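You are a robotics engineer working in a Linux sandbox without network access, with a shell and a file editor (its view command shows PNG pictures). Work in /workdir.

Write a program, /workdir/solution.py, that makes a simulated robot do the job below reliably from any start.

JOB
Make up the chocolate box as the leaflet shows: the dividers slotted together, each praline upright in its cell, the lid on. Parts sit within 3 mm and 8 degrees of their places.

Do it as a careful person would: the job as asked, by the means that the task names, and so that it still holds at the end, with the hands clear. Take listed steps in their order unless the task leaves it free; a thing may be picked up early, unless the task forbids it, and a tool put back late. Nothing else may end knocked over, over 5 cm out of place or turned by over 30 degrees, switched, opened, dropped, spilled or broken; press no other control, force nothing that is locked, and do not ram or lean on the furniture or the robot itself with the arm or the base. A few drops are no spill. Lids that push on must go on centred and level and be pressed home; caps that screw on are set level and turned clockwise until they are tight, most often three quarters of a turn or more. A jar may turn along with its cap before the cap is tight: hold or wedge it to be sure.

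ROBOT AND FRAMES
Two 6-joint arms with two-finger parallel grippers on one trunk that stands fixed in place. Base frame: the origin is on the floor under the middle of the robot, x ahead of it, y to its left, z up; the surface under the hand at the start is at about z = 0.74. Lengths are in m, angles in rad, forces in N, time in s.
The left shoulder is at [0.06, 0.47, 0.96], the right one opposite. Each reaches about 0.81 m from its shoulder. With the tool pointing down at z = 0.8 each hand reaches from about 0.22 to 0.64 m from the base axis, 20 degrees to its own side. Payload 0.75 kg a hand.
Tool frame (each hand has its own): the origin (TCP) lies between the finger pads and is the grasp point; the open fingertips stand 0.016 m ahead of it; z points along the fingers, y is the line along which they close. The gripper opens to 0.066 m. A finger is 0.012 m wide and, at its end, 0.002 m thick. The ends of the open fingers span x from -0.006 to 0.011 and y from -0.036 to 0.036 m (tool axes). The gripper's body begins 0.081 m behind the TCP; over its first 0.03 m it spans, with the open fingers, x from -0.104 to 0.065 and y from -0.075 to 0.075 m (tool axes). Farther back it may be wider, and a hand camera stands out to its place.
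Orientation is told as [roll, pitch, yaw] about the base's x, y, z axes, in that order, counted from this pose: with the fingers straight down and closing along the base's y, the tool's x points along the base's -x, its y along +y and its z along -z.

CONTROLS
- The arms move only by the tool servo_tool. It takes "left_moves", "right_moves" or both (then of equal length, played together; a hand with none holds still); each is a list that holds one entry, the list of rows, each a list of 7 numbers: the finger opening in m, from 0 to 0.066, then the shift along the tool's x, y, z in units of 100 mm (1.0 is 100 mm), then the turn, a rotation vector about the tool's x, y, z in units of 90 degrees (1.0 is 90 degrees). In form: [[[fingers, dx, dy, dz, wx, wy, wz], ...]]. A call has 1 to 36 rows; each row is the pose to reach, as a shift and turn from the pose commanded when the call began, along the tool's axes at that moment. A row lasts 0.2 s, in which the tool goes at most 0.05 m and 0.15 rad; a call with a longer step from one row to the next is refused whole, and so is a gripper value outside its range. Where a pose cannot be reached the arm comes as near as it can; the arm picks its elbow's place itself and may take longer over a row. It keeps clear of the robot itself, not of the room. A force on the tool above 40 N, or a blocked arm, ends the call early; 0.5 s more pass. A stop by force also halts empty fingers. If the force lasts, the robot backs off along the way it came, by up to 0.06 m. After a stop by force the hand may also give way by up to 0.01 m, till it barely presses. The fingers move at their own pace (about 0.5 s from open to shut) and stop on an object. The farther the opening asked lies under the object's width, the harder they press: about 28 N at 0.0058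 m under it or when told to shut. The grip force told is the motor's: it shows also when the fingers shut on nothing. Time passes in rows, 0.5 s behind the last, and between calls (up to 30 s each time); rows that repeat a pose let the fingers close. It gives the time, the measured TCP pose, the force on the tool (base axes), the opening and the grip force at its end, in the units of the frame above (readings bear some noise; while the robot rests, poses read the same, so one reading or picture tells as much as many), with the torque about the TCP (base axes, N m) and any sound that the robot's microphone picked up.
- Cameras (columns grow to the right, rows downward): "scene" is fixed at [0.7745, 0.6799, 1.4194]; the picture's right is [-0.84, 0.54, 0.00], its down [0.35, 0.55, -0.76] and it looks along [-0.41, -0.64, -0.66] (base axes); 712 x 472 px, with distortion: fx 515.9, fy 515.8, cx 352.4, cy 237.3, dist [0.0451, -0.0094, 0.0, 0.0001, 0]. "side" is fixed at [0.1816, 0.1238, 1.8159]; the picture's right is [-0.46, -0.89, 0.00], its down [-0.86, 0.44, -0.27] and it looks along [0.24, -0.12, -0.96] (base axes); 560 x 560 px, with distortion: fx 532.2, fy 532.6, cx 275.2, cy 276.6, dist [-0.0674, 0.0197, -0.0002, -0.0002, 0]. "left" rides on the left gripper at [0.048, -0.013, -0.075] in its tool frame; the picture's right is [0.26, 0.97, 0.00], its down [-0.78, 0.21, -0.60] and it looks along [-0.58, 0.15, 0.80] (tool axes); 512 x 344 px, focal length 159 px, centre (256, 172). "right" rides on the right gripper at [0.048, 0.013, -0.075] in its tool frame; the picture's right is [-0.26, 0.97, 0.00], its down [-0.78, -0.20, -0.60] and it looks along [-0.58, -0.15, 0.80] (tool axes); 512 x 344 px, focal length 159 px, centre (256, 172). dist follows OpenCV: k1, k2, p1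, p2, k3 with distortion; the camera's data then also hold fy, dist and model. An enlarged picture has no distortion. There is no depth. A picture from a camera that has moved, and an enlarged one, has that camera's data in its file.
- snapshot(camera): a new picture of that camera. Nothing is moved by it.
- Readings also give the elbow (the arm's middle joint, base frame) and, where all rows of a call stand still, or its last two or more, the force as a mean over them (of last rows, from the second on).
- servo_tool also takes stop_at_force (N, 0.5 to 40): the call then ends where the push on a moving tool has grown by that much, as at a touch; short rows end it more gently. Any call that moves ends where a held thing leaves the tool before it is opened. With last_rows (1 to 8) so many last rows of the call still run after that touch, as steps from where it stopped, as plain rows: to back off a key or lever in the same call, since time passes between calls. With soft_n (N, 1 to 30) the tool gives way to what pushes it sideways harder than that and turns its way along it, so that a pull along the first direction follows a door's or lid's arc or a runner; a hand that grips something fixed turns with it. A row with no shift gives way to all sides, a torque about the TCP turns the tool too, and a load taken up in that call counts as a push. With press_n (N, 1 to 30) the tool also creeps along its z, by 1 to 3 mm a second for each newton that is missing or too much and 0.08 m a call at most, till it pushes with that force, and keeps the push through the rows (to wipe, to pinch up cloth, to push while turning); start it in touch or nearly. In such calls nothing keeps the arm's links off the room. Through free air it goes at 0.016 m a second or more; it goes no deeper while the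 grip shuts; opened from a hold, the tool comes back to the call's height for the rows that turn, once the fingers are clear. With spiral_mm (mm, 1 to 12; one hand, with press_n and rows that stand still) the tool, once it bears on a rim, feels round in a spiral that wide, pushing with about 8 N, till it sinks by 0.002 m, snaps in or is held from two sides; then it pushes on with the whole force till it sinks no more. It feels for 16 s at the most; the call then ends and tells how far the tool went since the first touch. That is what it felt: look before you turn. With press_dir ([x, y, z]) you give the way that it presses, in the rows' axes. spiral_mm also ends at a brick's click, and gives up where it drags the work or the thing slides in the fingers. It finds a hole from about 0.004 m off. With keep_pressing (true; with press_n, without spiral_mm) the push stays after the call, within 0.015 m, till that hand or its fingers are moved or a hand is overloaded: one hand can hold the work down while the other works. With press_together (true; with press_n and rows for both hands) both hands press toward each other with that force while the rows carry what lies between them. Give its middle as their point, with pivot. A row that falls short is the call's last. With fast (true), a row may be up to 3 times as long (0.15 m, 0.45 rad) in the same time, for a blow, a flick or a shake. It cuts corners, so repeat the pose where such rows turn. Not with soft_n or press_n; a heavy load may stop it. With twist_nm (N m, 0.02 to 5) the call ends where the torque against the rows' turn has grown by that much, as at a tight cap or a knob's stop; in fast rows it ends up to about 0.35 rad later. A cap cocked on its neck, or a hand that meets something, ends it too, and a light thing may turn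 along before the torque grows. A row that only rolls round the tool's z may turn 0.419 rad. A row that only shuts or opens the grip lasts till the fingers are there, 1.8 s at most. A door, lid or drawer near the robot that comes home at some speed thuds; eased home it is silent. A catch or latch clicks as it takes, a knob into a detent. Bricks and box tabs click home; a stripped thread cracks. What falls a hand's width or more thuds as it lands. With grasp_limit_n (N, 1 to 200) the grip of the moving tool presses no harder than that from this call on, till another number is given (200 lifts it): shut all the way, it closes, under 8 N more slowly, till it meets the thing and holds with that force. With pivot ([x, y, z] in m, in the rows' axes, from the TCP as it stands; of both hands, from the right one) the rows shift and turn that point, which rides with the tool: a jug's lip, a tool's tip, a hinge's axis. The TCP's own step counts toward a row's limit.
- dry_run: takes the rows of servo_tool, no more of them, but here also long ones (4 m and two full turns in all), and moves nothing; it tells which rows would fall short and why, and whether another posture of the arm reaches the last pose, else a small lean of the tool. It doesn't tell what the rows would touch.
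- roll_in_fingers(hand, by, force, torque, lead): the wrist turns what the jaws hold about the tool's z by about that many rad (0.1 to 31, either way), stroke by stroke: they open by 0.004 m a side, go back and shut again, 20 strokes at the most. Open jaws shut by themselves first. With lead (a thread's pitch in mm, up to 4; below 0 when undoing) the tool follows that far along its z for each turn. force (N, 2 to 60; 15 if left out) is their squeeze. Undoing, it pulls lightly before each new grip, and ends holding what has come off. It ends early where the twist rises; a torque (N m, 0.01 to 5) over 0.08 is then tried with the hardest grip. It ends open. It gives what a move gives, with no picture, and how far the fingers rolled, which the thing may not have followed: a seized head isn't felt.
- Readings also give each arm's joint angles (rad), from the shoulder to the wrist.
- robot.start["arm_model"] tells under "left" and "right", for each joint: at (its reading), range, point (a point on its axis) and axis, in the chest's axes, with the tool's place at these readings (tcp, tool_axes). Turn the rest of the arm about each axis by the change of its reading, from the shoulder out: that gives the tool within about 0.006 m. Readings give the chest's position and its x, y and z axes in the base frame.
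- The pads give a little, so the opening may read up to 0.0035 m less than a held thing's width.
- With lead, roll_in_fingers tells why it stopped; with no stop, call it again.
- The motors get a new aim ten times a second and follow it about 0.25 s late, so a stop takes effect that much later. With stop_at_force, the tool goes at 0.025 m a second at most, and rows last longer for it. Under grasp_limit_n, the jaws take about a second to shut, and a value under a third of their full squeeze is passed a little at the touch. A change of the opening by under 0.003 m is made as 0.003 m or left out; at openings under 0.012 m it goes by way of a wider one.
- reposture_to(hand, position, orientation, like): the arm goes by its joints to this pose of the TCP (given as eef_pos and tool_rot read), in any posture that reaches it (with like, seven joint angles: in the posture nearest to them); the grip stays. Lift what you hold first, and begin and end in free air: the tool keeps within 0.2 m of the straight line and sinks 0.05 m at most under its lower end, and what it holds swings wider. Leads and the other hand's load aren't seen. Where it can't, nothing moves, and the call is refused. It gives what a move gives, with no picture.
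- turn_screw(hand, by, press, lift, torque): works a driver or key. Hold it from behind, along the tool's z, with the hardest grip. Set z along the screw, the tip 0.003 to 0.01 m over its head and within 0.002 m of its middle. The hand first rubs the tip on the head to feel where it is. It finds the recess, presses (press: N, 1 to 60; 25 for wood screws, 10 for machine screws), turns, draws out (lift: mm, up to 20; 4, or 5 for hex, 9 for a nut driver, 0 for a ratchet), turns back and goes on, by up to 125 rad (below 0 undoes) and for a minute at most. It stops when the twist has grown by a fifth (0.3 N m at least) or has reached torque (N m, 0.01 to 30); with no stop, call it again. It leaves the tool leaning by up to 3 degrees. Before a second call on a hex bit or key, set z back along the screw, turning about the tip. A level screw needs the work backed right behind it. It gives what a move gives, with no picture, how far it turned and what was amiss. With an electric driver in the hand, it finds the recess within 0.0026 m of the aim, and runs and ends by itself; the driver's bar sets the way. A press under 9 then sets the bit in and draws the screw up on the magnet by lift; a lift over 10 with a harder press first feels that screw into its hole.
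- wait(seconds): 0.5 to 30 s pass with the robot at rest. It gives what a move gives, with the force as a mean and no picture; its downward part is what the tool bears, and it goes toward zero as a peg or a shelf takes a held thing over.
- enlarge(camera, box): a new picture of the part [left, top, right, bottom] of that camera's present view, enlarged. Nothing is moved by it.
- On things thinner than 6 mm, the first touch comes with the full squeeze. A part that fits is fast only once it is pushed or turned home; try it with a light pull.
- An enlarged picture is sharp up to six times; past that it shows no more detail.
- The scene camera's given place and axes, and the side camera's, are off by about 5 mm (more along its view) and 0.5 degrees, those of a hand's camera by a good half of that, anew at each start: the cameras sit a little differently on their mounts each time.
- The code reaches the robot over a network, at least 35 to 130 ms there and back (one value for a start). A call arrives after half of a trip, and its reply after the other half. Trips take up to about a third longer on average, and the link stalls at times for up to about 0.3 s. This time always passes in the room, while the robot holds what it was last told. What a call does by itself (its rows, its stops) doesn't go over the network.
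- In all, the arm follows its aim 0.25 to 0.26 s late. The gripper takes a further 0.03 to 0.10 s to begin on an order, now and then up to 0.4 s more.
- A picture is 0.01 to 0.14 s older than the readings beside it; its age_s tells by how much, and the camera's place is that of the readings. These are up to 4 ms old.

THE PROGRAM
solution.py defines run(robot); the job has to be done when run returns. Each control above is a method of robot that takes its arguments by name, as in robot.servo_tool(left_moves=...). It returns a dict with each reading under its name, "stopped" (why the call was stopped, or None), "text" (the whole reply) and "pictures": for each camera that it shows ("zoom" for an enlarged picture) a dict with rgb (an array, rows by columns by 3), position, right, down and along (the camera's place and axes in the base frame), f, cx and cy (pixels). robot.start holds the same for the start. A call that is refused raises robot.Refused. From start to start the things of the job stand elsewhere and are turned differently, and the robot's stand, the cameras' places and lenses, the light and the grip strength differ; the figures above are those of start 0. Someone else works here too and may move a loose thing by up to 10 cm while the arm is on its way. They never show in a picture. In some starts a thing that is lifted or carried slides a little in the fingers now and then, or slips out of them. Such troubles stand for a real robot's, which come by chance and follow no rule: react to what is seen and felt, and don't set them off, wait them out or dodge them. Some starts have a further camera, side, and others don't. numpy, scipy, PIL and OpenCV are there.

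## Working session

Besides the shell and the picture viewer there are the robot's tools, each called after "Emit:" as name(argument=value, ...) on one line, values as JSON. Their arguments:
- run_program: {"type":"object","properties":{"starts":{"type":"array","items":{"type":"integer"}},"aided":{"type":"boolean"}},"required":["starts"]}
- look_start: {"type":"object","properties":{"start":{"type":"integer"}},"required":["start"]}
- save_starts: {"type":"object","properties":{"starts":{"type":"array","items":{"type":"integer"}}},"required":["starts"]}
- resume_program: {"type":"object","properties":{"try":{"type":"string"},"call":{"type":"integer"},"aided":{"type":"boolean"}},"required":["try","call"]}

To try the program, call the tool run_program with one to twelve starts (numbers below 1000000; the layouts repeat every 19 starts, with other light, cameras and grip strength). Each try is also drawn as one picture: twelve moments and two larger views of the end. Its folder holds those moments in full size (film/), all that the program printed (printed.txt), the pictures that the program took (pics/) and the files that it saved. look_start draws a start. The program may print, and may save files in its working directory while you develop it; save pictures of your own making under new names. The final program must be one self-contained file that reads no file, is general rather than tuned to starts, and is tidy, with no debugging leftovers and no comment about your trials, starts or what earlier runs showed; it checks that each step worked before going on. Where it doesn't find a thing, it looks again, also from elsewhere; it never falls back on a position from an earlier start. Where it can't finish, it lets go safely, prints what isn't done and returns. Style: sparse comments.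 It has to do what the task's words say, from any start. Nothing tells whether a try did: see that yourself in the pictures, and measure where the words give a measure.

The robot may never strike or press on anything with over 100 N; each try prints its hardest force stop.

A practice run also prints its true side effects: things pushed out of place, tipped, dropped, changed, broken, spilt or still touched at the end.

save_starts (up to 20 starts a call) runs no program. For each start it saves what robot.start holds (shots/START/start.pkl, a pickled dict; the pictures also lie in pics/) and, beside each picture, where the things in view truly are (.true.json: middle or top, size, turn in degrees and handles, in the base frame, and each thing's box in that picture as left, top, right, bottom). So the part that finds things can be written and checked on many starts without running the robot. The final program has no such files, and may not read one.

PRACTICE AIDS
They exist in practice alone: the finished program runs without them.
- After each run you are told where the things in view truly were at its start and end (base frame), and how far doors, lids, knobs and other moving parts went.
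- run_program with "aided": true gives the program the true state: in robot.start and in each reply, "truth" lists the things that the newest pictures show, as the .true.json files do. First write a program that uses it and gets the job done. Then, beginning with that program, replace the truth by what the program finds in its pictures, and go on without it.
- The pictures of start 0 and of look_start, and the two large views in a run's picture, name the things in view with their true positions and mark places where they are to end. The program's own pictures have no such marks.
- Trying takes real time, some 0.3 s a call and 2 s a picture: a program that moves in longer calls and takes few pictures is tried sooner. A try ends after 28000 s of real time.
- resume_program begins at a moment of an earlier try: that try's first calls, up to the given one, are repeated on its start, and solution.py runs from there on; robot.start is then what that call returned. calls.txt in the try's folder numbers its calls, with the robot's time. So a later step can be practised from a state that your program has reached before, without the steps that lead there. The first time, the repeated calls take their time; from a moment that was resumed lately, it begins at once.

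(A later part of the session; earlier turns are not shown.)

```bash
cd /workdir && cat src/40_arm.py src/60_cell.py src/90_run.py
```

```text
# ---------------------------------------------------------------- arms

JOINTS = [0, 1, 3, 4, 5, 6]
WIDE = 0.066
WRIST = np.array([0, 0, -0.2])
BASE_FRONT, BASE_TOP, POST, TRUNK = 0.19, 0.855, 0.13, 0.14


class Chain:
    """Kinematics of one arm."""

    def __init__(self, start, side):
        model = start["arm_model"][side]
        chest = Pose(start["chest position"], Rotation.from_matrix(np.array(start["chest axes"]).T).as_matrix())
        self.rest, self.limits = np.array(model["at"])[JOINTS], np.array(model["range"])[JOINTS]
        self.points = chest @ np.array(model["point"])[JOINTS]
        axes = np.array(model["axis"])[JOINTS] @ chest.R.T
        self.axes = axes / np.linalg.norm(axes, axis=1, keepdims=True)
        self.tool = chest @ Pose(model["tcp"], Rotation.from_matrix(np.array(model["tool_axes"]).T).as_matrix())
        self.shoulder = self.points[1]

    def frames(self, q):
        frames = [Pose()]
        for axis, point, angle in zip(self.axes, self.points, q - self.rest):
            R = turn(axis * angle)
            frames.append(frames[-1] @ Pose(point - R @ point, R))
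        return frames

    def pose(self, q):
        return self.frames(q)[-1] @ self.tool

    def joints(self, goal, seed=None):
        if seed is None:
            swing, way = heading(goal @ WRIST - self.shoulder), self.axes[0, 2]
            q = np.array([way * swing, 0.5, 1.3, 0, 1.3, wrap(way * (swing + np.pi / 2 - heading(goal.R[:, 1])))])
        else:
            q = np.array(seed)
        for _ in range(40):
            frames = self.frames(q)
            pose = frames[-1] @ self.tool
            miss = np.r_[goal.p - pose.p, turn_of(goal.R @ pose.R.T)]
            if np.abs(miss).max() < 1e-6:
                if seed is None:
                    q[5] = wrap(q[5])
                return q
            axes = np.array([f.R @ axis for f, axis in zip(frames, self.axes)])
            points = np.array([f @ point for f, point in zip(frames, self.points)])
            slopes = np.c_[np.cross(axes, pose.p - points), axes].T
            change = np.linalg.solve(slopes.T @ slopes + 1e-6 * np.eye(6), slopes.T @ miss)
            q += change * min(1, 0.4 / np.abs(change).max())
        return None


class Arm:
    """Moves by true poses: offsets hold the calibration; the aim leads each joint by its sag and friction."""

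    def __init__(self, robot, side):
        self.robot, self.side, self.chain = robot, side, Chain(robot.start, side)
        self.outward = np.sign(self.chain.shoulder[1])
        self.offsets, self.way, self.learned = np.zeros(6), np.zeros(6), np.zeros((2, 6))
        self.opening = WIDE
        self.read(robot.start)
        self.lens = View(robot.start["pictures"][side])
        self.given_mount = self.mount = self.chain.pose(self.q).inv @ self.lens.pose
        self.anchor()

    def read(self, reply):
        R = Rotation.from_euler("xyz", reply[self.side + "_tool_rot"]).as_matrix() @ pointing_down(0)
        self.q = np.array(reply[self.side + "_joint angles"])[JOINTS]
        exact = self.chain.joints(Pose(reply[self.side + "_eef_pos"], R), self.q)
        self.q = self.q if exact is None else exact
        self.gap = reply[self.side + "_finger_gap"]
        self.force = np.array(reply[self.side + "_wrist_force"])
        self.reply = reply

    @property
    def pose(self):
        return self.chain.pose(self.q + self.offsets)

    @property
    def camera(self):
        return self.pose @ self.mount

    def lead(self, q, way):
        out = norm((self.chain.pose(q) @ WRIST - self.chain.shoulder)[:2]) - 0.4
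        sag = np.array([0, -0.8 - 3.3 * out, -0.48, 0, 0, 0])
        friction = np.array([0.1, 0.75 + 1.5 * out, 0.32, 0.2, 0.27, 0.22])
        return (sag + way * friction) * DEG + ((1 - way) * self.learned[0] + (1 + way) * self.learned[1]) / 2

    def bearing(self, point):
        return heading(point - self.chain.shoulder)

    def stretch(self, pose):
        return norm(pose @ WRIST - self.chain.shoulder)

    def can(self, pose, most=0.58):
        """Whether the pose is within easy reach, clear of the robot's body and of the wrist's singular posture."""
        hand = pose @ HAND_POINTS
        at_body = (np.hypot(*(hand - self.chain.shoulder).T[:2]) < POST) | (np.hypot(*hand.T[:2]) < TRUNK)
        if self.stretch(pose) > most or (at_body | (hand[:, 0] < BASE_FRONT) & (hand[:, 2] < BASE_TOP)).any():
            return False
        q = self.chain.joints(pose)
        spare = np.array([0.12, 0.04, 0.12, 0.12, 0.12, 0.12])
        return q is not None and q[4] > 0.15 and bool((((q - self.offsets)[:, None] - self.chain.limits) * [1, -1] > spare[:, None]).all())

    def hulls(self):
        pose, frames = self.pose, self.chain.frames(self.q + self.offsets)
        cube = np.array(cuboid(*[(-0.045, 0.045)] * 3))
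        forearm = np.vstack([frames[3] @ self.chain.points[2] + cube, pose @ WRIST + cube])
        return [pose @ hull for hull in finger_hulls(self.gap) + HAND_HULLS] + [forearm]

    def play(self, aims, **options):
        """Plays joint aims as rows; tells whether they ran to their end."""
        for first in range(0, len(aims), 36):
            origin, rows = self.chain.pose(self.aim).inv, []
            for self.aim in aims[first:first + 36]:
                step = (origin @ self.chain.pose(self.aim)).vector
                rows.append([float(v) for v in (self.opening, *step[:3] * 10, *step[3:] * 2 / np.pi)])
            self.read(self.robot.servo_tool(**{self.side + "_moves": [rows]}, **options))
            shortfall = max(map(float, re.findall(r"short by ([\d.]+) m", self.reply["text"])), default=0)
            if 'out of reach' in self.reply['text']: log('SHORTFALL',[l for l in self.reply['text'].splitlines() if 'reach' in l])  #DBG
            if self.reply["stopped"] or shortfall > 2.5 * MM:
                log('STOP',self.side,self.reply["stopped"],self.force,self.reply['t'],self.pose)  #DBG
                return False
        return True

    def send(self, aims, **options):
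        if not self.play(aims, **options):
            reason = self.reply["stopped"] or "out of reach"
            self.back_off()
            raise Stopped(f"the {self.side} arm was stopped: {reason}")

    def anchor(self):
        """Rows count from a command that cannot be read; this sets it outright."""
        self.aim = self.q + self.lead(self.q, self.way)
        pose = self.chain.pose(self.aim)
        angles = Rotation.from_matrix(pose.R @ pointing_down(0)).as_euler("xyz")
        before=self.q  #DBG
        with suppress(self.robot.Refused):
            self.read(self.robot.reposture_to(hand=self.side, position=pose.p.tolist(), orientation=angles.tolist(),
                                              like=list(self.reply[self.side + "_joint angles"])))
        log('anchor',self.side,((self.q-before)/DEG).round(1),(self.learned/DEG).round(1).tolist(),self.reply['stopped'])  #DBG

    def back_off(self):
        start = self.aim = self.q
        end = self.chain.joints(self.chain.pose(start) + UP * 0.04, start)
        self.play([start + (end - start) * k / 6 for k in range(1, 7)] if end is not None else [start])
        self.way = np.sign(self.q - start) * (np.abs(self.q - start) > 0.3 * DEG)
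        self.anchor()

    def learn(self, before):
        lag = self.aim - self.q - self.lead(self.q, self.way)
        for row, way in zip(self.learned, (-1, 1)):
            row += 0.3 * np.clip(lag, -0.6 * DEG, 0.6 * DEG) * (self.way == way) * ((self.q - before) * way > 0.25 * DEG)

    def follow(self, path, **options):
        """Leads the joints along these true angles."""
        aims, aim, at, before = [], self.aim, self.q.copy(), self.q
        for q in path:
            q = q - self.offsets
            go = np.abs(q - at) > 0.1 * DEG
            self.way, at = np.where(go, np.sign(q - at), self.way), np.where(go, q, at)
            last, aim = aim, np.where(go, q + self.lead(q, self.way), aim)
            count = self.rows_between(last, aim, 0.048, 0.145)
            aims += [last + (aim - last) * k / count for k in range(1, count + 1)]
        self.send(aims, **options)
        self.learn(before)

    def rows_between(self, a, b, shift, angle):
        for count in range(1, 200):
            poses = [self.chain.pose(a + (b - a) * k / count) for k in range(count + 1)]
            steps = np.array([(p.inv @ q).vector for p, q in zip(poses, poses[1:])])
            over = max(np.linalg.norm(steps[:, :3], axis=1).max() / shift, np.linalg.norm(steps[:, 3:], axis=1).max() / angle)
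            if over <= 1:
                break
        return count

    def line(self, *goals, step=0.02, **options):
        path, q, at = [], self.q + self.offsets, self.pose
        for goal in goals:
            spin = turn_of(goal.R @ at.R.T)
            count = int(max(norm(goal.p - at.p) / step, norm(spin) / min(0.12, 12 * step))) + 1
            for k in np.arange(1, count + 1) / count:
                q = self.chain.joints(Pose(at.p + (goal.p - at.p) * k, turn(spin * k) @ at.R), q)
                if q is None:
                    raise Trouble("a place is out of reach")
                path.append(q)
            at = goal
        self.follow(path, **options)

    def slopes(self, point):
        """How each joint moves a point of the tool outward, sideways and up, and how it turns the tool about z."""
        frames = self.chain.frames(self.q + self.offsets)
        axes = np.array([f.R @ axis for f, axis in zip(frames, self.chain.axes)])
        pivots = np.array([f @ pivot for f, pivot in zip(frames, self.chain.points)])
        R = about_z(self.bearing(self.pose.p))
        return np.c_[np.cross(axes, self.pose @ point - pivots) @ R, axes[:, 2]].T, R

    def trim(self, goal, point=(0, 0, 0), within=(0.6, 0.6, 1.2), tries=16):
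        """Brings a point of the tool within so many mm (outward, sideways, up) of its goal.

        The joints stick and slip by about a millimetre, so it tries repeatedly and with as few as will do."""
        within, extra = np.r_[np.array(within) * MM, 0.7 * DEG], np.zeros(6)
        trail=[]  #DBG
        for attempt in range(tries + 1):
            slopes, R = self.slopes(point)
            miss = np.r_[(goal @ point - self.pose @ point) @ R, turn_of(goal.R @ self.pose.R.T)[2]]
            trail.append(miss[:3]*1e3)  #DBG
            good = (np.abs(miss) < within * max(1, 2 * attempt / tries)).all()
            if good or attempt == tries or norm(miss[:3]) > 0.02:
                log('     trim',attempt,good,(miss/[MM,MM,MM,DEG]).round(1),np.min(trail,0).round(1),np.max(trail,0).round(1))  #DBG
                return good
            joints = np.array([4 if abs(slopes[0, 4]) > 0.11 else 2, 0, 1, 5])
            change, active = np.zeros(6), np.zeros(4, bool)
            for _ in range(3):
                active |= np.abs(miss - slopes @ change) > 0.9 * within
                change[joints[active]] = np.linalg.lstsq(slopes[active][:, joints[active]], miss[active], rcond=0.02)[0]
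            change *= min(1, 1.5 * DEG / np.abs(change).max())
            before, self.way = self.q, np.sign(change)
            extra *= np.sign(extra) == self.way
            self.send([self.q + 0.8 * change + extra + self.lead(self.q, self.way)])
            self.learn(before)
            stuck = (self.q - before) * self.way < 0.35 * np.abs(change)
            extra = stuck * np.clip(extra + self.way * np.array([0.07, 0.14, 0.1, 0, 0.13, 0.15]) * DEG, -DEG, DEG)

    def swing(self, goal, step=0.035, **options):
        a, b = self.q + self.offsets, self.chain.joints(goal)
        if b is None:
            raise Trouble("a place is out of reach")
        count = self.rows_between(a, b, step, 4 * step)
        self.follow([a + (b - a) * k / count for k in range(1, count + 1)], **options)

    def carry(self, goal):
        """Across at the greater of the two heights."""
        height = max(self.pose.p[2], goal.p[2])
        self.line(self.pose + UP * (height - self.pose.p[2]))
        self.swing(goal + UP * (height - goal.p[2]), step=0.025)
        self.line(goal)

    def grip(self, opening, **options):
        self.opening = opening
        self.send([self.aim], **options)

    def relax(self, opening, **options):
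        """Moves the fingers with the joints aimed at the middle of their friction, where they creep least."""
        self.opening, self.way = opening, np.zeros(6)
        self.send([self.q + self.lead(self.q, self.way)], **options)

# ---------------------------------------------------------------- the robot at its table

HIGH = 0.87
CALIBRATION_VIEWS = [(0, 0, 0, 0.27), (0.5, 0, 0.8, 0.2), (0.5, 0.25, -1.0, 0.28), (0, 0.1, -1.5, 0.25),
                     (-0.5, 0, -0.8, 0.2), (-0.5, 0.25, 1.0, 0.28), (0, 0.1, 1.5, 0.2), (0, 0.35, 0, 0.22)]


def lowest(pose):
    return min((pose @ hull)[:, 2].min() for hull in HAND_HULLS + finger_hulls(WIDE))


def corners(shape, pose):
    return pose @ np.vstack([part.corners for part in shape])


def level(pose, z):
    return flat(*pose.p[:2], z, pose.yaw)


def turned_like(pose, model):
    """The one of a symmetric thing's two poses that lies nearer to the model's."""
    return pose if pose.R[:, 0] @ model.R[:, 0] >= 0 else pose @ flat(0, 0, 0, np.pi)


class Cell:
    def __init__(self, robot):
        self.robot = robot
        self.left, self.right = self.arms = [Arm(robot, side) for side in ("left", "right")]
        self.fixed_cameras = [name for name in ("scene", "side") if name in robot.start["pictures"]]
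        self.box = None

    def view_of(self, picture, arm=None):
        view = View(picture)
        if arm:
            view.q = arm.chain.joints(view.pose @ arm.given_mount.inv, arm.q)
            view.q = arm.q if view.q is None else view.q
            view.pose = arm.chain.pose(view.q + arm.offsets) @ arm.mount
        self.mask(view, arm)
        PICS.append(dict(picture,rgb=cv2.imencode('.png',picture['rgb'],[16,6])[1],pose=(view.pose.p,view.pose.R),hidden=cv2.imencode('.png',view.hidden)[1],tag=(getattr(self,'tag',''),arm and arm.side),arms=[(a.pose.p,a.pose.R,a.gap) for a in self.arms])); view.n=len(PICS)-1  #DBG
        return view

    def mask(self, view, arm):
        view.hidden[:] = 0
        for each in self.arms:
            hulls = [view.pose @ arm.mount.inv @ hull for hull in finger_hulls(arm.gap)] if each is arm else each.hulls()
            for hull in hulls:
                if view.depth(hull).min() > (-1 if each is arm else 0):
                    view.paint(view.hidden, hull)

    def look(self, arm):
        return self.view_of(self.robot.snapshot(camera=arm.side)["pictures"][arm.side], arm)

    def look_fixed(self):
        return [self.view_of(self.robot.snapshot(camera=name)["pictures"][name]) for name in self.fixed_cameras]

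    def zoom(self, arm, points, margin=8 * MM):
        lens = arm.lens
        lens.pose = arm.camera
        depth = np.maximum(lens.depth(points), 0.04)[:, None]
        pixels, spare = lens.project(points), margin * lens.f / depth
        low, high = np.clip((pixels - spare).min(0), 0, lens.size), np.clip((pixels + spare).max(0), 0, lens.size)
        half = lens.size / 2 * np.clip(((high - low) / lens.size).max(), 1 / 6, 1)
        middle = np.clip((low + high) / 2, half, lens.size - half)
        box = [int(round(v)) for v in (*(middle - half), *(middle + half))]
        return self.view_of(self.robot.enlarge(camera=arm.side, box=box)["pictures"]["zoom"], arm)

    def viewpoint(self, arm, target, distance, side=0.0, slant=0.0, roll=0.0, ahead=0.15):
        """A pose from which the hand's camera sees the target; more slanted and farther off as the reach demands."""
        for far in distance * np.array([1, 1.25, 1.55, 1.9]):
            spot, poses = arm.mount.p + far * np.array([-np.sin(ahead), 0, np.cos(ahead)]), []
            for lean in np.arange(0, 1.2, 0.05):
                R = about_z(arm.bearing(target) + side) @ turn([0, -lean, 0]) @ pointing_down(roll)
                pose = Pose(target - R @ spot, R)
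                if len(poses) <= round(slant / 0.05) and lowest(pose) > TABLE + 0.065 and arm.can(pose, 0.57):
                    poses.append(pose)
            if poses:
                return poses[-1]
        return None

    def travel(self, arm, goal, **options):
        """Up, across and down, clear of everything on the table."""
        reach = 0.015 if min(lowest(goal), lowest(arm.pose)) < TABLE + 0.055 else 0.1
        if norm((goal.p - arm.pose.p)[:2]) < reach and norm(turn_of(goal.R @ arm.pose.R.T)) < 0.15:
            return arm.line(goal, **options)
        self.rise(arm)
        arm.swing(goal + UP * max(0, HIGH - 0.05 - lowest(goal)))
        if lowest(goal) < HIGH - 0.05:
            arm.line(goal, **options)

    def visit(self, arm, pose):
        """Goes to a viewpoint, if there is one; tells whether the hand got there."""
        try:
            return pose is not None and not self.travel(arm, pose)
        except Stopped:
            return False

    def rise(self, arm):
        missing = HIGH - 0.05 - lowest(arm.pose)
        if missing > 5 * MM:
            arm.line(arm.pose + UP * missing)

    def park(self, arm):
        self.travel(arm, Pose(arm.chain.shoulder + [0.25, 0, 0.02], pointing_down(0)))

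    def calibrate(self):
        """Finds the box, and from several views of it the joints' offsets and the cameras' mounts."""
        for arm in self.arms:
            self.park(arm)
        candidates = box_candidates(self.look_fixed())
        for _ in range(7):
            for arm in self.arms:
                arm.offsets, arm.mount = np.zeros(6), arm.given_mount
            candidates = candidates or box_candidates(self.survey())
            if candidates:
                self.box, sightings = candidates.pop(0), []
                # The last round shows that the box has not been moved meanwhile.
                rounds = (self.left, 8, 5), (self.right, 8, 5), (self.left, 2, 1)
                if all(self.calibrate_arm(arm, sightings, views) >= needed for arm, views, needed in rounds):
                    return
                candidates = box_candidates(self.look_fixed()) if len(sightings) > 2 else candidates
        raise Trouble("the box is not found")

    def calibrate_arm(self, arm, sightings, count):
        """Adds sightings of the box; tells how many of them agree with the rest."""
        tips, before, misfit = [], len(sightings), np.zeros(0)
        for number, (side, slant, roll, distance) in enumerate(CALIBRATION_VIEWS[:count]):
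            if not self.visit(arm, self.viewpoint(arm, self.box.p + UP * RIM / 2, distance, side, slant, roll)):
                continue
            if count > 2 and len(tips) < 3:
                tips.append(self.zoom(arm, corners(fingertips(arm.gap), arm.pose + arm.pose.R[:, 2] * 0.008), 0))
                self.find_fingertips(arm, tips)
            view = self.look(arm)
            guesses = [self.box] if len(sightings) > before else [c for c in box_candidates([view]) if norm(c.p - self.box.p) < 0.13]
            fits = [Fit([view], BOX, turned_like(guess, self.box), [RED], FREE, (20, 12, 6, 3), 4 * MM) for guess in guesses]
            fit = max(fits, key=lambda f: f.share, default=None)
            log('cal',arm.side,number,view.n,fit and (fit.pose,round(fit.share,2)))  #DBG
            if fit and fit.share > 0.5:
                view = self.zoom(arm, corners(BOX, fit.pose))
                fit = Fit([view], BOX, fit.pose, [RED], FREE, (4, 2, 1))
                log('   ',view.n,fit.pose,round(fit.share,2),fit.count)  #DBG
                if fit.share > 0.7 and fit.count > 150:
                    spread = np.linalg.inv(fit.info + 1e-3 * np.eye(6)) + np.diag([0.4 * MM] * 3 + [0.08 * DEG] * 3) ** 2
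                    sightings.append((arm, view.q, view.pose.inv @ fit.pose, np.linalg.cholesky(np.linalg.inv(spread)).T))
                    misfit = self.adjust(sightings)
                    log('    misfit',misfit.round(1))  #DBG
            if number >= 2 and len(sightings) == before or (misfit > 8).any():
                break
        self.park(arm)
        return 0 if (misfit > 8).any() else (misfit[before:] < 3).sum()

    def find_fingertips(self, arm, views):
        for view in views:
            view.pose = arm.given_mount
            view.hidden[:] = 1
            for s in (-1, 1):
                view.paint(view.hidden, np.array(cuboid((-14, 18), (s * (arm.gap * 500 - 8), s * (arm.gap * 500 + 12)), (3, 24))) * MM, 0)
        fit = Fit(views, fingertips(arm.gap), Pose(), [DARK], [4 * MM] * 3 + [1e-4] * 3, (5, 3, 1.5, 1), 0.7 * MM)
        log('tips',fit.pose,round(fit.share,2))  #DBG
        arm.mount_guess = (fit.pose.inv @ arm.given_mount, 0.4 * MM) if fit.share > 0.6 else (arm.given_mount, 3 * MM)

    def adjust(self, sightings):
        arms = [arm for arm in self.arms if any(s[0] is arm for s in sightings)]
        scale = np.concatenate([[3 * DEG] * 6 + [arm.mount_guess[1]] * 3 + [0.3 * DEG] * 3 for arm in arms] + [[0.1, 0.1, 0.5]])
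        guess = self.box

        def misses(x):
            values = x * scale
            for arm, own in zip(arms, values[:-3].reshape(-1, 12)):
                arm.offsets, arm.mount = own[:6], moved(own[6:]) @ arm.mount_guess[0]
            self.box = flat(*(guess.p[:2] + values[-3:-1]), TABLE, guess.yaw + values[-1])
            return np.concatenate([weight @ ((arm.chain.pose(q + arm.offsets) @ arm.mount @ seen).inv @ self.box).vector
                                   for arm, q, seen, weight in sightings] + [x])

        x = least_squares(misses, np.zeros(len(scale)), loss="soft_l1", f_scale=2, diff_step=None, ftol=1e-4).x
        return np.sqrt((misses(x)[:-len(x)].reshape(-1, 6) ** 2).mean(1))

    def survey(self, arms=None):
        views = []
        for arm in arms or self.arms:
            for x, y in ((0.3, 0.52), (0.5, 0.52), (0.54, 0.28), (0.4, 0.36), (0.26, 0.33), (0.27, 0.17), (0.34, 0.04), (0.52, 0.05)):
                if self.visit(arm, self.viewpoint(arm, np.array([x, y * arm.outward, TABLE]), 0.3)):
                    views.append(self.look(arm))
            self.park(arm)
        return views


# ---------------------------------------------------------------- the job

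def steps(table):
    sweets, shorts = PralineWork(table), [DividerStep(table, SHORT, place) for place in SHORT_PLACES]

    def set_out():
        table.park(table.right)
        table.spot = table.work_spot()
        table.bring_box(table.left)
        table.park(table.left)
        table.station()

    def pralines():
        table.park(table.left)
        for colour, place in sweets.cells():
            if all(norm(place.p - other.p) > MM for _, other in table.packed):
                sweets.pack(colour, place)

    def squaring():
        table.station()
        for tolerance in np.linspace(2.2, 3.2, 6) * MM:
            for short in shorts:
                short.straighten()
            misses = sweets.off_centre(tolerance)
            if not misses:
                return
            for miss in misses:
                sweets.nudge(*miss)
        raise Trouble("a praline could not be centred")

    return [("finding the box", table.calibrate), ("finding the parts", table.take_stock), ("finding the pralines", sweets.take_stock),
            ("bringing the box within reach", set_out), ("the long divider", DividerStep(table, LONG, LONG_PLACE).run),
            *[(f"short divider {k + 1}", short.run) for k, short in enumerate(shorts)],
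            ("the pralines", pralines), ("checking the filling", squaring), ("the lid", LidStep(table).run)]


def persist(step):
    for _ in range(2):
        try:
            return step()
        except Stopped:
            continue
    return step()


def run(robot):
    table = Table(robot)
    left_to_do = steps(table)
    try:
        while left_to_do:
            table.tag=left_to_do[0][0]; log('STEP',table.tag,table.left.reply['t'])  #DBG
            persist(left_to_do[0][1])
            left_to_do.pop(0)
        print("The chocolate box is made up.")
    except (Trouble, robot.Refused) as trouble:
        import traceback; log(traceback.format_exc())  #DBG
        print(f"Stopped: {trouble}. Not done: {', '.join(name for name, _ in left_to_do)}.")
    except Exception: import traceback; log(traceback.format_exc()); print(traceback.format_exc()[-300:])  #DBG
    for arm in table.arms:
        try:
            persist(partial(table.let_go, arm))
        except (Trouble, robot.Refused) as trouble:
            print(f"The {arm.side} hand is not clear: {trouble}.")
    dump(table)  #DBG
```

```bash
cd /workdir && cat src/70_table.py src/30_shapes.py; cat dev/e30.py; cat dev/x12.py; cat dev/hdr.py; cat dev/n1.py
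```

```text
# ---------------------------------------------------------------- what stands where; the box

TIP = 16 * MM
PAD = np.array([2.5 * MM, 0, TIP])
RESTING = (0.02, 0.02, 6 * MM, 5 * DEG, 5 * DEG, 0.2)
LEVEL = (0.02, 0.02, 0.7 * MM, 0.3 * DEG, 0.3 * DEG, 0.2)


def pinch(x, y, z, yaw, lean=0.0):
    """Tool pose with the fingertips at this point."""
    return Pose([x, y, z], pointing_down(yaw, lean)) @ Pose([0, 0, -TIP])


def apart(a, b):
    """Distance and angle between two poses of a thing whose ends are alike."""
    change = (b.inv @ turned_like(a, b)).vector
    return norm(change[:3]), norm(change[3:])


def both_ways(pose):
    return [pose, pose @ flat(0, 0, 0, np.pi)]


class Table(Cell):
    def __init__(self, robot):
        super().__init__(robot)
        self.lid, self.dividers, self.sweets, self.packed = None, {LONG: [], SHORT: []}, [], []
        self.relief = None

    # ------------------------------------------------------------ finding

    def searches(self, arm, near):
        """Sets of pictures of a growing area."""
        views = []
        for side, slant in ((0, 0), (0.6, 0.3), (-0.6, 0.3)):
            if self.visit(arm, self.viewpoint(arm, near, 0.3, side, slant)):
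                views.append(self.look(arm))
                yield views
        for each in self.arms:
            self.park(each)
        yield self.survey()

    def close_up(self, arm, shape, guess, stuffs, sigma, reach=(6, 3, 1.5, 1), others=()):
        view = self.zoom(arm, corners(shape, guess))
        fit = Fit([view], shape, guess, stuffs, sigma, reach, others=others)
        log('close',arm.side,view.n,fit.pose,round(fit.share,2),fit.count); keep(view,[(shape,fit.pose)],[fit])  #DBG
        return fit

    def clear_ground(self, *spared):
        things = [(self.box, 163, 83), (self.lid, 168, 88)]
        things += [(pose, kind.length, 20) for kind, poses in self.dividers.items() for pose in poses]
        clear = (self.front > 0) & (GRID[..., 0] < 0.72) & ~self.leaflet
        for pose, length, width in things:
            if pose is not None and not any(pose is other for other in spared):
                clear &= ~footprint(pose, length + 20, width + 24)
        return clear

    def chart(self, spared=None):
        """Notes how high things stand on the table, but for the praline at spared."""
        heights = np.where(self.mats, BOARD, TABLE) + np.minimum(np.cumsum(self.leaflet, 0) * CELL * 2.2, 0.2)
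        heights[~self.clear_ground(self.box) & (self.front > 0) & (GRID[..., 0] < 0.72) & ~self.leaflet] = BOARD + 0.04
        heights[footprint(self.box, 169, 89)] = TABLE + RIM
        for point in self.sweets:
            if spared is None or norm(point - spared) > 0.012:
                heights[np.linalg.norm(GRID - point[:2], axis=-1) < 0.016] = point[2] + 0.013
        self.relief = heights.astype(np.float32)

    def clearance(self, tool, gap):
        points = tool @ np.vstack([finger_points(gap), HAND_POINTS])
        at = np.clip(np.round((points[:, :2] - GRID[0, 0]) / CELL).astype(int), 0, np.array(GRID.shape[:2]) - 1)
        return (points[:, 2] - self.relief[at[:, 0], at[:, 1]]).min()

    def open_ground(self, arm):
        """Points on level ground with room round them, the handiest first."""
        ground = self.relief
        uneven = (cv2.morphologyEx(ground, cv2.MORPH_GRADIENT, np.ones((3, 3))) > 0) | (ground > BOARD + MM) | (self.front < 0.02)
        room = cv2.distanceTransform((~uneven).astype(np.uint8), cv2.DIST_L2, 3) * CELL
        value = np.minimum(room, 0.07) - 2 * (np.linalg.norm(GRID - arm.chain.shoulder[:2], axis=-1) - 0.43) ** 2
        value -= 0.02 * np.abs(GRID[..., 1] - 0.25 * arm.outward) + (room < 0.02)
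        for _ in range(6):
            at = np.unravel_index(value.argmax(), value.shape)
            value[np.linalg.norm(GRID - GRID[at], axis=-1) < 0.05] = -9
            yield np.r_[GRID[at], ground[at]]

    def let_go(self, arm):
        """Sets down what the hand still holds, and parks it."""
        if arm.opening == 0 and arm.gap > 0.3 * MM:
            self.chart()
            point = next(self.open_ground(arm))
            self.travel(arm, pinch(*point + UP * 0.017, arm.bearing(point)))
            arm.grip(0.04)
        self.rise(arm)
        arm.opening = WIDE
        self.park(arm)

    def box_in(self, views):
        for guess in [self.box] + box_candidates(views, bool(self.packed)):
            fit = Fit(views, BOX, turned_like(guess, self.box), [RED], FREE, (8, 4, 2), 4 * MM, self.contents(guess))
            if fit.share > 0.55 and not (self.lid and norm(fit.pose.p - self.lid.p) < 0.06):
                return level(fit.pose, fit.pose.p[2])
        return None

    def find_box(self, arm):
        for views in self.searches(arm, self.box.p):
            guess = self.box_in(views)
            if guess:
                self.box = guess
                self.visit(arm, self.viewpoint(arm, guess.p + UP * RIM / 2, 0.22))
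                fit = self.close_up(arm, BOX, guess, [RED], FREE, others=self.contents(guess))
                if fit.share > 0.6:
                    self.box = fit.pose
                    return
        raise Trouble("the box is not found")

    def sweets_in(self, views):
        views = [copy(view) for view in views]
        for view in views:
            view.hidden = view.hidden.copy()
            for shape, pose in ((BOX, self.box), (LID, self.lid)):
                if pose and view.depth(corners(shape, pose)).min() > 0:
                    view.paint(view.hidden, corners(shape, pose))
        return praline_candidates(views, self.clear_ground())

    def contents(self, box):
        return [(shape, box @ place) for shape, place in self.packed]

    def lid_in(self, views):
        guesses = [guess + UP * rise for guess in lid_candidates(views) if self.packed or norm(guess.p - self.box.p) > 0.06
                   for rise in ((0,) if norm(guess.p - self.box.p) > 0.1 else (0, 0.012, 0.024))]
        fits = [Fit(views, LID, guess, [RED], RESTING, (8, 5, 3, 2), 4 * MM) for guess in guesses]
        return max((fit for fit in fits if fit.share > 0.35), key=lambda fit: fit.count).pose if any(fit.share > 0.35 for fit in fits) else None

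    def find_dividers(self, views, kind):
        self.dividers[kind] = []
        clear = self.clear_ground(self.lid) & (np.linalg.norm(GRID - self.left.chain.shoulder[:2], axis=-1) < 0.66)
        if self.lid:
            clear &= ~footprint(self.lid, 184, 60)
        guesses = divider_candidates(views, kind.length, clear)[:1 if kind is LONG else 3]
        self.dividers[kind] = [Fit(views, kind, guess, [SHINE], STANDING, (3, 2), 3 * MM).pose for guess in guesses]

    def take_stock(self):
        views = self.survey()
        own = [view for view in views if view.pose.p[1] > -0.05]
        self.front = table_front(views)
        self.mats, self.leaflet = ground_marks(views)
        self.mats &= ~footprint(self.box, 185, 105)
        self.lid = self.lid_in(own)
        self.find_dividers(own, LONG)
        self.find_dividers(own, SHORT)
        self.sweets = self.sweets_in(views)
        log('stock',.16-self.front[0,340],self.lid,list(self.dividers.values()),np.array(self.sweets)[:,:2].round(3).tolist())  #DBG

    # ------------------------------------------------------------ the box

    def standing_things(self):
        taken = ~self.clear_ground(self.box)
        for sweet in self.sweets[:9]:
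            taken |= np.linalg.norm(GRID - sweet[:2], axis=-1) < 0.022
        return taken

    def work_spot(self):
        """A place on the bare table where both hands reach all of the box."""
        taken = (self.standing_things() | self.mats | (self.front < 4 * MM)).astype(np.float32)
        left, right = (arm.chain.shoulder[:2] for arm in self.arms)
        facing = np.arctan2(GRID[..., 1] - left[1], GRID[..., 0] - left[0])

        def score(mean):
            R = about_z(mean.yaw)[:2, :2]
            to_left = np.max([np.linalg.norm(GRID + R @ [x, 0] - left, axis=-1) for x in (-0.04, 0.04)], 0)
            to_right = np.max([np.linalg.norm(GRID + R @ c - right, axis=-1) for c in np.array(cuboid((-0.06, 0.06), (-0.02, 0.02), (0,)))[:, :2]], 0)
            cost = (np.maximum(to_left - 0.53, 0) / 0.03) ** 2 + (np.maximum(to_right - 0.6, 0) / 0.06) ** 2 + (wrap(mean.yaw - facing, np.pi) / 0.8) ** 2
            return 8 - cost - 3000 * mean(taken, border(163, 83, -99, 4)) - 30 * mean(taken, border(163, 83, -99, 14))

        value, spot = matches(score, TABLE, 1, 0, np.arange(0, 180, 7.5) * DEG)[0]
        log('spot',spot,value)  #DBG
        if value < -8:
            raise Trouble("there is no room for the box")
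        return spot

    def bring_box(self, arm):
        for _ in range(6):
            try:
                self.find_box(arm)
                distance, angle = apart(self.box, self.spot)
                if distance < 0.012 and angle < 6 * DEG:
                    return
                self.carry_box(arm, self.spot)
            except Stopped:
                self.let_go(arm)
        raise Trouble("the box could not be brought within reach")

    def carry_box(self, arm, spot):
        walls = [(x, y, 0) for x in range(-50, 51, 20) for y in (-40.25, 40.25)] + cuboid((-80.25, 80.25), (-10, 10), (90,))
        depth, opening = (8 * MM, 0.013) if self.packed else (14 * MM, 0.03)
        options = []
        for x, y, yaw in walls:
            for lean in np.arange(0, 0.65, 0.1):
                for back in (0, 180):
                    grip = pinch(x * MM, y * MM, RIM - depth, (yaw + back) * DEG, lean)
                    for goal in both_ways(spot) + [flat(*spot.p + [0.06, 0, 0], self.box.yaw)]:
                        stretch = max(arm.stretch(self.box @ grip), arm.stretch(goal @ grip))
                        cost = (np.hypot(x, y) / 50) ** 2 + (lean / 0.3) ** 2 + (max(stretch - 0.53, 0) / 0.03) ** 2
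                        cost += abs(wrap(goal.yaw - self.box.yaw)) + 50 * (apart(goal, spot)[0] > 0.01)
                        options += [(cost, grip, goal)] if stretch < 0.58 else []
        options.sort(key=lambda option: option[0])
        for _, grip, goal in options:
            spin = wrap(goal.yaw - self.box.yaw)
            way = [flat(*(self.box.p + (goal.p - self.box.p) * k), self.box.yaw + spin * k) for k in np.linspace(0, 1, 7)]
            if all(arm.can(pose @ grip + UP * 0.03, 0.59) for pose in way):
                break
        else:
            raise Trouble("the box is out of reach")
        taken = self.standing_things()
        lift = UP * (0.04 if any((footprint(pose, 175, 95) & taken).any() for pose in way) else 0.018)
        log('carry',grip,goal,lift)  #DBG
        arm.opening = 0.03
        self.travel(arm, self.box @ grip + UP * 0.03)
        fit = self.close_up(arm, BOX, self.box, [RED], STANDING, others=self.contents(self.box))
        arm.opening = opening
        if fit.share < 0.5:
            return
        arm.line(fit.pose @ grip + UP * 0.018, fit.pose @ grip)
        arm.trim(fit.pose @ grip, within=(1.5, 1.5, 1.5))
        arm.grip(0, grasp_limit_n=200)
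        log('wall',arm.gap)  #DBG
        if 0.4 * MM < arm.gap < 4 * MM:
            arm.line(arm.pose + lift, *[pose @ grip + lift for pose in way[1:]])
            arm.line(goal @ grip + UP * MM, step=0.008)
            self.box = goal
        arm.grip(min(opening, 0.02))
        arm.line(arm.pose + UP * 0.035)
        arm.opening = WIDE

    def station(self):
        """Sets the right hand's camera beside the box."""
        for side in (0, 0.3, -0.3):
            pose = self.viewpoint(self.right, self.box.p + UP * RIM, 0.33, side, 0.45, ahead=0.45)
            self.right.opening = WIDE
            if pose and (norm(pose.p - self.right.pose.p) < 0.03 or self.visit(self.right, pose)):
                return
        raise Trouble("there is no view of the box")

    def track_box(self, view, things=()):
        """Fits the box near where it was last seen."""
        guess, others = level(self.box, TABLE), self.contents(self.box) + list(things)
        fit = Fit([view], BOX, guess, [RED], LEVEL, (8, 4, 2, 1), others=others)
        if fit.share < 0.72:
            nearby = [guess @ Pose(shift) for shift in np.array(cuboid((-9, 9), (-6, 6), (0,))) * MM]
            fit = max(fit, Fit.best([view], BOX, nearby, [RED], LEVEL, (8, 4, 2, 1), others=others), key=lambda each: each.count)
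        log('  watch',view.n,fit.pose,round(fit.share,2),fit.count); keep(view,[(BOX,fit.pose)],[fit])  #DBG
        return fit

    def watch(self, things=()):
        """Both hands' views of the box and of things at it, in the left arm's frame; None if the box is gone."""
        views, poses = [], []
        points = np.vstack([corners(BOX, self.box)] + [corners(*thing) for thing in things])
        for arm in self.arms:
            view = self.zoom(arm, points)
            fit = self.track_box(view, things)
            if fit.share < 0.5:
                return None
            views.append(view)
            poses.append(fit.pose)
        self.box = poses[0]
        views[1].pose = poses[0] @ poses[1].inv @ views[1].pose
        self.mask(views[1], self.right)
        return views

    def overlook(self, poses, things=()):
        """Watches the box and things in it (box axes), with the left hand at the first of poses() that it reaches."""
        for _ in range(3):
            self.left.opening = WIDE
            if any(pose and self.left.can(pose, 0.6) and self.visit(self.left, pose) for pose in poses()):
                views = self.watch([(shape, self.box @ place) for shape, place in things])
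                if views:
                    return views
                self.recover_box()
        raise Trouble("the box is not seen")

    def recover_box(self):
        """Finds the box with the right hand and sets it back, while the left one waits aside."""
        self.park(self.left)
        self.bring_box(self.right)
        self.station()


# ---------------------------------------------------------------- the things (mm; origin in the middle of the underside)

TABLE = 0.74
BOARD = TABLE + 6 * MM
FLOOR = 3.2 * MM
RIM = 30 * MM
DIVIDER_HEIGHT = 21 * MM
LID_HEIGHT = 14 * MM


def cuboid(xs, ys, zs):
    return [(x, y, z) for x in xs for y in ys for z in zs]


def plate(outline):
    return Part([(x, y, z) for x, z in outline for y in (-1, 1)], GOLD)


def top_edge(x0, x1):
    return Part(cuboid((x0, x1), (-1, 1), (21, 21.02)), SHINE)


def tooth(x0, x1, bevel0, bevel1):
    return [plate([(x0, 10.5), (x0, 18), (x0 + bevel0, 21), (x1 - bevel1, 21), (x1, 18), (x1, 10.5)]),
            top_edge(x0 + bevel0, x1 - bevel1)]


class Divider:
    """A kind of divider: its solids, its holder's, where it is pinched (mm) and how far askew it enters the box."""

    def __init__(self, parts, length, holder, along, depth, skew):
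        self.parts, self.length, self.along, self.depth, self.skew = parts, length, along * MM, depth * MM, skew * DEG
        self.holder = [Part(cuboid((-holder, holder), (1.4 * s, 9.4 * s), (0, 6)), OTHER) for s in (-1, 1)]

    def __iter__(self):
        return iter(self.parts)


BOX = ([Part(cuboid((-81.5, 81.5), (39 * s, 41.5 * s), (0, 30)), RED) for s in (-1, 1)]
       + [Part(cuboid((79 * s, 81.5 * s), (-39, 39), (0, 30)), RED) for s in (-1, 1)]
       + [Part(cuboid((-79, 79), (-39, 39), (0, 4.4)), OTHER)])
LONG = Divider([plate([(-78.5, 0), (78.5, 0), (78.5, 10.5), (-78.5, 10.5)])] + tooth(-78.5, -41.35, 0, 1.35)
               + tooth(-38.65, -1.35, 1.35, 1.35) + tooth(1.35, 38.65, 1.35, 1.35) + tooth(41.35, 78.5, 1.35, 0),
               length=157, holder=47, along=-20, depth=9, skew=15)
SHORT = Divider([plate([(-38.5, 10.5), (38.5, 10.5), (38.5, 21), (-38.5, 21)]), top_edge(-38.5, 38.5)]
                + [plate([(38.5 * s, 0), (2.7 * s, 0), (1.35 * s, 3), (1.35 * s, 10.5), (38.5 * s, 10.5)]) for s in (-1, 1)],
                length=77, holder=24, along=12, depth=7, skew=20)
LID = ([Part(cuboid((-84, 84), (-44, 44), (0, 14)), RED),
        Part(cuboid((-80.3, 80.3), (-40.3, 40.3), (14, 14.05)), OTHER),
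        Part(cuboid((-84.3, 84.3), (-9, 9), (0.2, 14.3)), GOLD)]
       + [Part(cuboid((3 * s,), (-9, 9), (14, 25)) + cuboid((22 * s, 39 * s), (-9, 9), (14, 38)), GOLD) for s in (-1, 1)])


def lathe(profile, stuff):
    angles = np.arange(18) * 20 * DEG
    return Part([(r * np.cos(a), r * np.sin(a), z) for r, z in profile for a in angles], stuff)


# A praline's origin is the middle of its cup's rim.
CUP_HEIGHT = 11 * MM
DOMES = {RED: [(11.9, 0), (11.7, 3.5), (10.3, 7), (7, 9.1), (2, 9.8)],
         GOLD: [(12.2, 0), (12.1, 6.5), (11.1, 8.9), (8.5, 10)],
         BLUE: [(12.2, 0), (11.5, 2.9), (9, 6.9), (5.4, 9.8), (1.3, 11.3)],
         WHITE: [(12.3, 0), (12.1, 4.6), (10.9, 7.4), (7.5, 9), (3, 9.3)]}
PRALINE = {colour: [lathe([(10.7, -10.7), (13.3, 0)], CUP), lathe(dome, colour)] for colour, dome in DOMES.items()}


def fingertips(gap):
    return [Part([(x, s * (gap * 500 + y), z) for x, y, z in cuboid((-2.5, 7.6), (0, 1.45), (16,))
                  + [(-11.4, 2.1, -14), (14.8, 2.1, -14), (-11.4, 14.7, -14), (13.5, 14.7, -14)]], DARK) for s in (-1, 1)]


def finger_hulls(gap):
    """Corner lists (m, tool axes) that enclose the fingers."""
    hulls = (cuboid((-3.3, 8.4), (-0.5, 2.2), (16.7,)) + cuboid((-19, 21), (3.5, 26), (-40,)),
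             cuboid((-19, 20), (4, 24), (-36,)) + cuboid((-23, 29), (4.5, 27), (-47, -58)) + cuboid((-23, 26), (4.5, 30), (-81,)))
    return [(np.array(hull) * MM + [0, gap / 2, 0]) * [1, s, 1] for hull in hulls for s in (-1, 1)]


HAND_HULLS = [np.array(cuboid((-104, 70), (-78, 78), (-62, -125))) * MM, np.array(cuboid((-70, 50), (-45, 45), (-125, -240))) * MM]
HAND_POINTS = np.array(cuboid(range(-104, 70, 13), range(-78, 79, 13), (-81,)) + cuboid((30, 50, 70), range(-39, 40, 13), (-64,))
                       + cuboid((-104, -60, 70), (-78, 0, 78), (-100, -125)) + cuboid((-70, 50), (-45, 45), range(-145, -250, -20))) * MM


def finger_points(gap):
    """Points on the fingers' outer edges (m, tool axes)."""
    return np.array([(x, s * (gap * 500 + y), 16 - h) for h in np.r_[0:20:0.5, 20:60:4] for s in (-1, 1)
                     for x in (-2.5 - 0.3 * h, 2.5, 7.6 + 0.24 * h) for y in (0, 1.45 + 0.44 * h)]) * MM


from ed import *
f='80_pralines.py'
sub(f,"(1.5 * MM,) * 3 + (0.06, 0.06, 1e-3), (2.5, 1.5, 1))","(1.5 * MM,) * 3 + (0.06, 0.06, 1e-3), (5, 2.5, 1.5, 1))")
sub(f,"self.held.p = arm.pose.inv @ fit.pose.p * [1, 0, 1]","self.held.p = arm.pose.inv @ fit.pose.p * [1, 0.5, 1]")
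sub(f,"        arm.grip(arm.gap + 0.0032)\n","        arm.relax(arm.gap + 0.0032)\n")
sub(f,"""            view = table.zoom(arm, [table.box @ place.p], 0.02)
            others = [(BOX, table.box)] + [(shape, table.box @ at) for shape, at in table.packed if at is not place]
            fit = Fit([view], PRALINE[colour], table.box @ place, [CUP, colour], (4 * MM, 4 * MM, 0.3 * MM, 0.01, 0.01, 1e-3), (6, 3, 1.5, 1), others=others)
""","""            view = table.zoom(arm, [table.box @ place.p], 0.02)
            fit = self.in_cell([view], colour, place)
""")
sub(f,"    def locate(self, colour, place):",'''    def in_cell(self, views, colour, place):
        box = self.table.box
        others = [(BOX, box)] + [(shape, box @ at) for shape, at in self.table.packed if norm(at.p - place.p) > MM]
        return Fit(views, PRALINE[colour], box @ place, [CUP, colour], IN_CELL, (6, 3, 1.5, 1), others=others)

    def locate(self, colour, place):''')
sub(f,"UPRIGHT = 14 * DEG\n","UPRIGHT = 14 * DEG\nIN_CELL = (4 * MM, 4 * MM, 0.3 * MM, 0.01, 0.01, 1e-3)\n")
s=open('/workdir/src/'+f).read().rstrip('\n')+'''

    # ------------------------------------------------------------ centring, with the left hand

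    def centre(self):
        """Nudges the pralines that stand off the middle of their cells; tells whether there were any."""
        table = self.table
        views = table.overlook(lambda: [table.viewpoint(table.left, table.box.p + UP * RIM, 0.17, side) for side in (0, 0.4, -0.4)])
        fits = [(colour, place, self.in_cell(views, colour, place)) for colour, place in self.cells()]
        misses = [(colour, place, (table.box.inv @ fit.pose.p - place.p) * [1, 1, 0]) for colour, place, fit in fits if fit.share > 0.4]
        for c,p,f in fits: log(' CELL',c,views[0].n,views[1].n,p.p[:2]*1e3,(table.box.inv@f.pose.p-p.p)*1e3,round(f.share,2),f.count,true_miss(table,c,p)); [keep(v,[(PRALINE[c],f.pose)],[f]) for v in views]  #DBG
        return [self.nudge(*each) for each in misses if norm(each[2]) > 2.2 * MM]

    def nudge(self, colour, place, miss):
        """Takes the dome loosely between the fingertips, as low as the cell allows, and closes them over the middle."""
        table, arm = self.table, self.table.left
        radii, heights = np.array(DOMES[colour]).T * MM
        yaw = round(heading(miss) / (45 * DEG)) * 45 * DEG
        for height in np.arange(4 * MM, heights[-1] - MM, 0.4 * MM):
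            gap = 2 * np.interp(height, heights, radii) + 3 * MM
            ways = [around(place.p + UP * height, pointing_down(yaw + side * 90 * DEG), 0) for side in (-1, 1)]
            if min(cell_clearance(place, (tool + shift) @ finger_points(gap)) for tool in ways for shift in (0, 0.7 * miss)) > 0:
                break
        goal = min([table.box @ tool for tool in ways], key=lambda tool: (not arm.can(tool, 0.6), -tool.R[:, 0] @ (arm.chain.shoulder - tool.p)))
        start = goal + table.box.R @ (0.7 * miss)
        arm.opening = gap
        table.travel(arm, start + UP * 0.03)
        for pose in (start + UP * 0.008, start, goal):
            arm.line(pose, step=0.005)
            arm.trim(pose, PAD, (0.6, 0.6, 0.8), 10)
            log('  nudge at',(table.box.inv@(arm.pose@PAD)-place.p)*1e3,(arm.pose@PAD-pose@PAD)*1e3,round(arm.gap*1e3,1),arm.force)  #DBG
        arm.relax(gap - 4.5 * MM, grasp_limit_n=GENTLE)
        log('  NUDGE',colour,place.p[:2]*1e3,miss*1e3,round(yaw/DEG),round(height*1e3,1),round(gap*1e3,1),round(arm.gap*1e3,1),arm.reply['left_grip_force'],(table.box.inv@(arm.pose@PAD)-place.p)*1e3)  #DBG
        arm.relax(gap)
        arm.line(arm.pose + UP * 0.012, arm.pose + UP * 0.04, step=0.008)
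'''
open('/workdir/src/'+f,'w').write(s+'\n')
f='40_arm.py'
s=open('/workdir/src/'+f).read().rstrip('\n')+'''

    def relax(self, opening, **options):
        """Moves the fingers with the joints aimed at the middle of their friction, where they creep least."""
        self.opening, self.way = opening, np.zeros(6)
        self.send([self.q + self.lead(self.q, self.way)], **options)
'''
open('/workdir/src/'+f,'w').write(s+'\n')
f='70_table.py'
sub(f,"    def recover_box(self):",'''    def overlook(self, poses, things=()):
        """Watches the box and things in it (box axes), with the left hand at the first of poses() that it reaches."""
        for _ in range(3):
            self.left.opening = WIDE
            if any(pose and self.left.can(pose, 0.6) and self.visit(self.left, pose) for pose in poses()):
                views = self.watch([(shape, self.box @ place) for shape, place in things])
                if views:
                    return views
                self.recover_box()
        raise Trouble("the box is not seen")

    def recover_box(self):''')
f='75_dividers.py'
func(f,'inspect','''
    def outlooks(self):
        box = self.table.box
        above, aside = self.grasp(self.handy(box @ self.place)) + UP * 0.046, box.R[:, 0] * 0.055 * (self.kind is SHORT)
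        return sorted([above + aside, above + -aside], key=self.arm.stretch) + [above]

    def inspect(self):
        """Where the divider stands, from its place."""
        views = self.table.overlook(self.outlooks, [(self.kind, self.place)])
        place = self.table.box @ self.place
        turned = [place @ flat(0, 0, 0, angle * DEG) for angle in (-13, -6, 6, 13) if self.kind is SHORT]
        fit = self.fit(views, shifted(place, up=(0, 5, 10)) + turned, IN_BOX)
        return place.inv @ fit.pose if fit.share > 0.5 else None
''')
f='90_run.py'
sub(f,"""        for short in shorts:
            short.straighten()
""","""        for _ in range(4):
            for short in shorts:
                short.straighten()
            if not sweets.centre():
                break
""")
sub(f,'"checking the dividers"','"checking the filling"')
_rel=PralineWork.release
RNG=None
def _release(self,place,R):
    global RNG
    if RNG is None: RNG=np.random.default_rng(int(abs(self.table.box.p[0])*1e7))
    a,r=RNG.uniform(0,2*np.pi),RNG.uniform(2.2,4.8)*MM
    e=np.array([np.cos(a),np.sin(a),0])*r
    self.held.p=self.held.p-R.T@(self.table.box.R@e)
    log('  OFFSET',e*1e3)
    return _rel(self,place,R)
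PralineWork.release=_release
import pickle,time
np.set_printoptions(suppress=True,linewidth=200,precision=2)
GM=[];LAG=[];TRIM=[];PICS=[];LOG=[]
Pose.__repr__=lambda s:'<%s %s>'%((s.p*1e3).round(1),np.degrees(turn_of(s.R)).round(1))
def log(*a):
    LOG.append(' '.join(str(round(x,3)) if isinstance(x,float) else str(x) for x in a))
    try: open('log.txt','a').write(LOG[-1]+'\n')
    except Exception: pass
def _name(s):
    s=list(s)
    return [k for k,v in globals().items() if k.isupper() and (isinstance(v,list) or hasattr(v,'parts')) and k not in('PICS','LOG') and len(list(v))>1 and list(v)[0] is s[0]][:1]
def keep(view,items=(),fits=()):
    PICS[view.n].setdefault('drawn',[]).append(dict(pose=(view.pose.p,view.pose.R),items=[(_name(s),p.p,p.R) for s,p in items],marks=[e for f in fits for v,P,e,n in getattr(f,'marks',[]) if v is view]))
def dump(c,**kw):
    pickle.dump(dict(pics=PICS,lag=LAG,log=LOG,cal=[(a.offsets,a.mount.p,a.mount.R) for a in c.arms],box=c.box and (c.box.p,c.box.R),**kw),open('z.pkl','wb'))
def _truth(table):
    try: return table.robot.snapshot(camera='scene').get('truth') if 'truth' in table.robot.start else None
    except Exception: return None
def true_miss(table,colour,place):
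    T=_truth(table)
    if not T: return ''
    b=[t for t in T if t['name']=='chocolate box']
    if not b: return 'nobox'
    B=turned_like(flat(*b[0]['centre'][:2],TABLE,b[0]['yaw']*DEG),table.box); B=flat(*B.p,B.yaw+np.clip(wrap(table.box.yaw-B.yaw),-.4*DEG,.4*DEG))
    P=[(B.inv@np.array(t['centre'])-place.p,t['tilt']) for t in T if 'praline' in t['name']]
    p=min(P,key=lambda p:norm(p[0][:2]),default=None)
    S=[round(wrap(t['yaw']-b[0]['yaw']-90,180)) for t in T if 'short' in t['name'] and norm(np.array(t['centre'])-b[0]['centre'])<.06]
    return 'TRUE',p and ((p[0][:2]*1e3).round(1).tolist(),p[1]),S
def true_lid(table):
    return [(t['centre'],t['yaw'],t['tilt']) for t in _truth(table) or [] if t['name'] in('chocolate box','chocolate box lid')]
import sys,glob,re,numpy as np
np.set_printoptions(precision=1,suppress=True,linewidth=200)
num=lambda l:[float(x) for x in re.findall(r'-?\d+\.?\d*(?:e-?\d+)?',l)]
E=[];N=[]
for d in sorted(glob.glob(f'/workdir/runs/{sys.argv[1]}_*')):
    L=open(d+'/log.txt').read().splitlines(); last={}; rounds=0; at=[]
    for l in L:
        if l.startswith(' CELL'):
            v=num(l); key=tuple(v[3:5]); seen=np.array(v[5:7]); true=np.array(v[10:12]) if 'TRUE' in l else seen*np.nan; tilt=v[12] if 'TRUE' in l else 0
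            E.append([v[0],*(seen-true),v[8],np.hypot(*true)])
            if key in last and 'n' in last[key]:
                n=last[key]['n']; N.append([n[0],np.hypot(*last[key]['true']),np.hypot(*true),np.hypot(*seen)])
                print(d[-3:],'c',int(n[0]),key,'true',last[key]['true'],'seen',last[key]['seen'],'->',true,seen,'tilt',tilt,'yaw',n[6],'h',n[7],'gap',n[8:11],'hand',np.array(n[11:13]),'dz',np.array(last[key]['at']),'shorts',v[13:], '<<<' if np.hypot(*true)>2.2 else '')
            last[key]=dict(true=true,seen=seen,share=v[8])
        if l.startswith('  nudge at'): at.append(num(l)[5])
        if l.startswith('  NUDGE'):
            v=num(l); last[tuple(v[1:3])].update(n=v,at=at); at=[]
    print(d[-3:],'END',np.array([np.hypot(*x['true']) for x in last.values()]),np.array([x['share'] for x in last.values()])*10,'rounds',sum(l.startswith(' CELL') for l in L)//8,'squared',sum('squared' in l for l in L))
E=np.array(E);N=np.array(N)
np.set_printoptions(precision=2)
for c in (1,2,3,4):
    e=E[(E[:,0]==c)]; g=e[e[:,3]>.4]; print(c,len(e),len(g),'sd',g[:,1:3].std(0),'max',np.abs(g[:,1:3]).max(0),'share',np.percentile(e[:,3],[0,5,50]),'| nudges',N[N[:,0]==c,1:].mean(0) if len(N) else '')
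```

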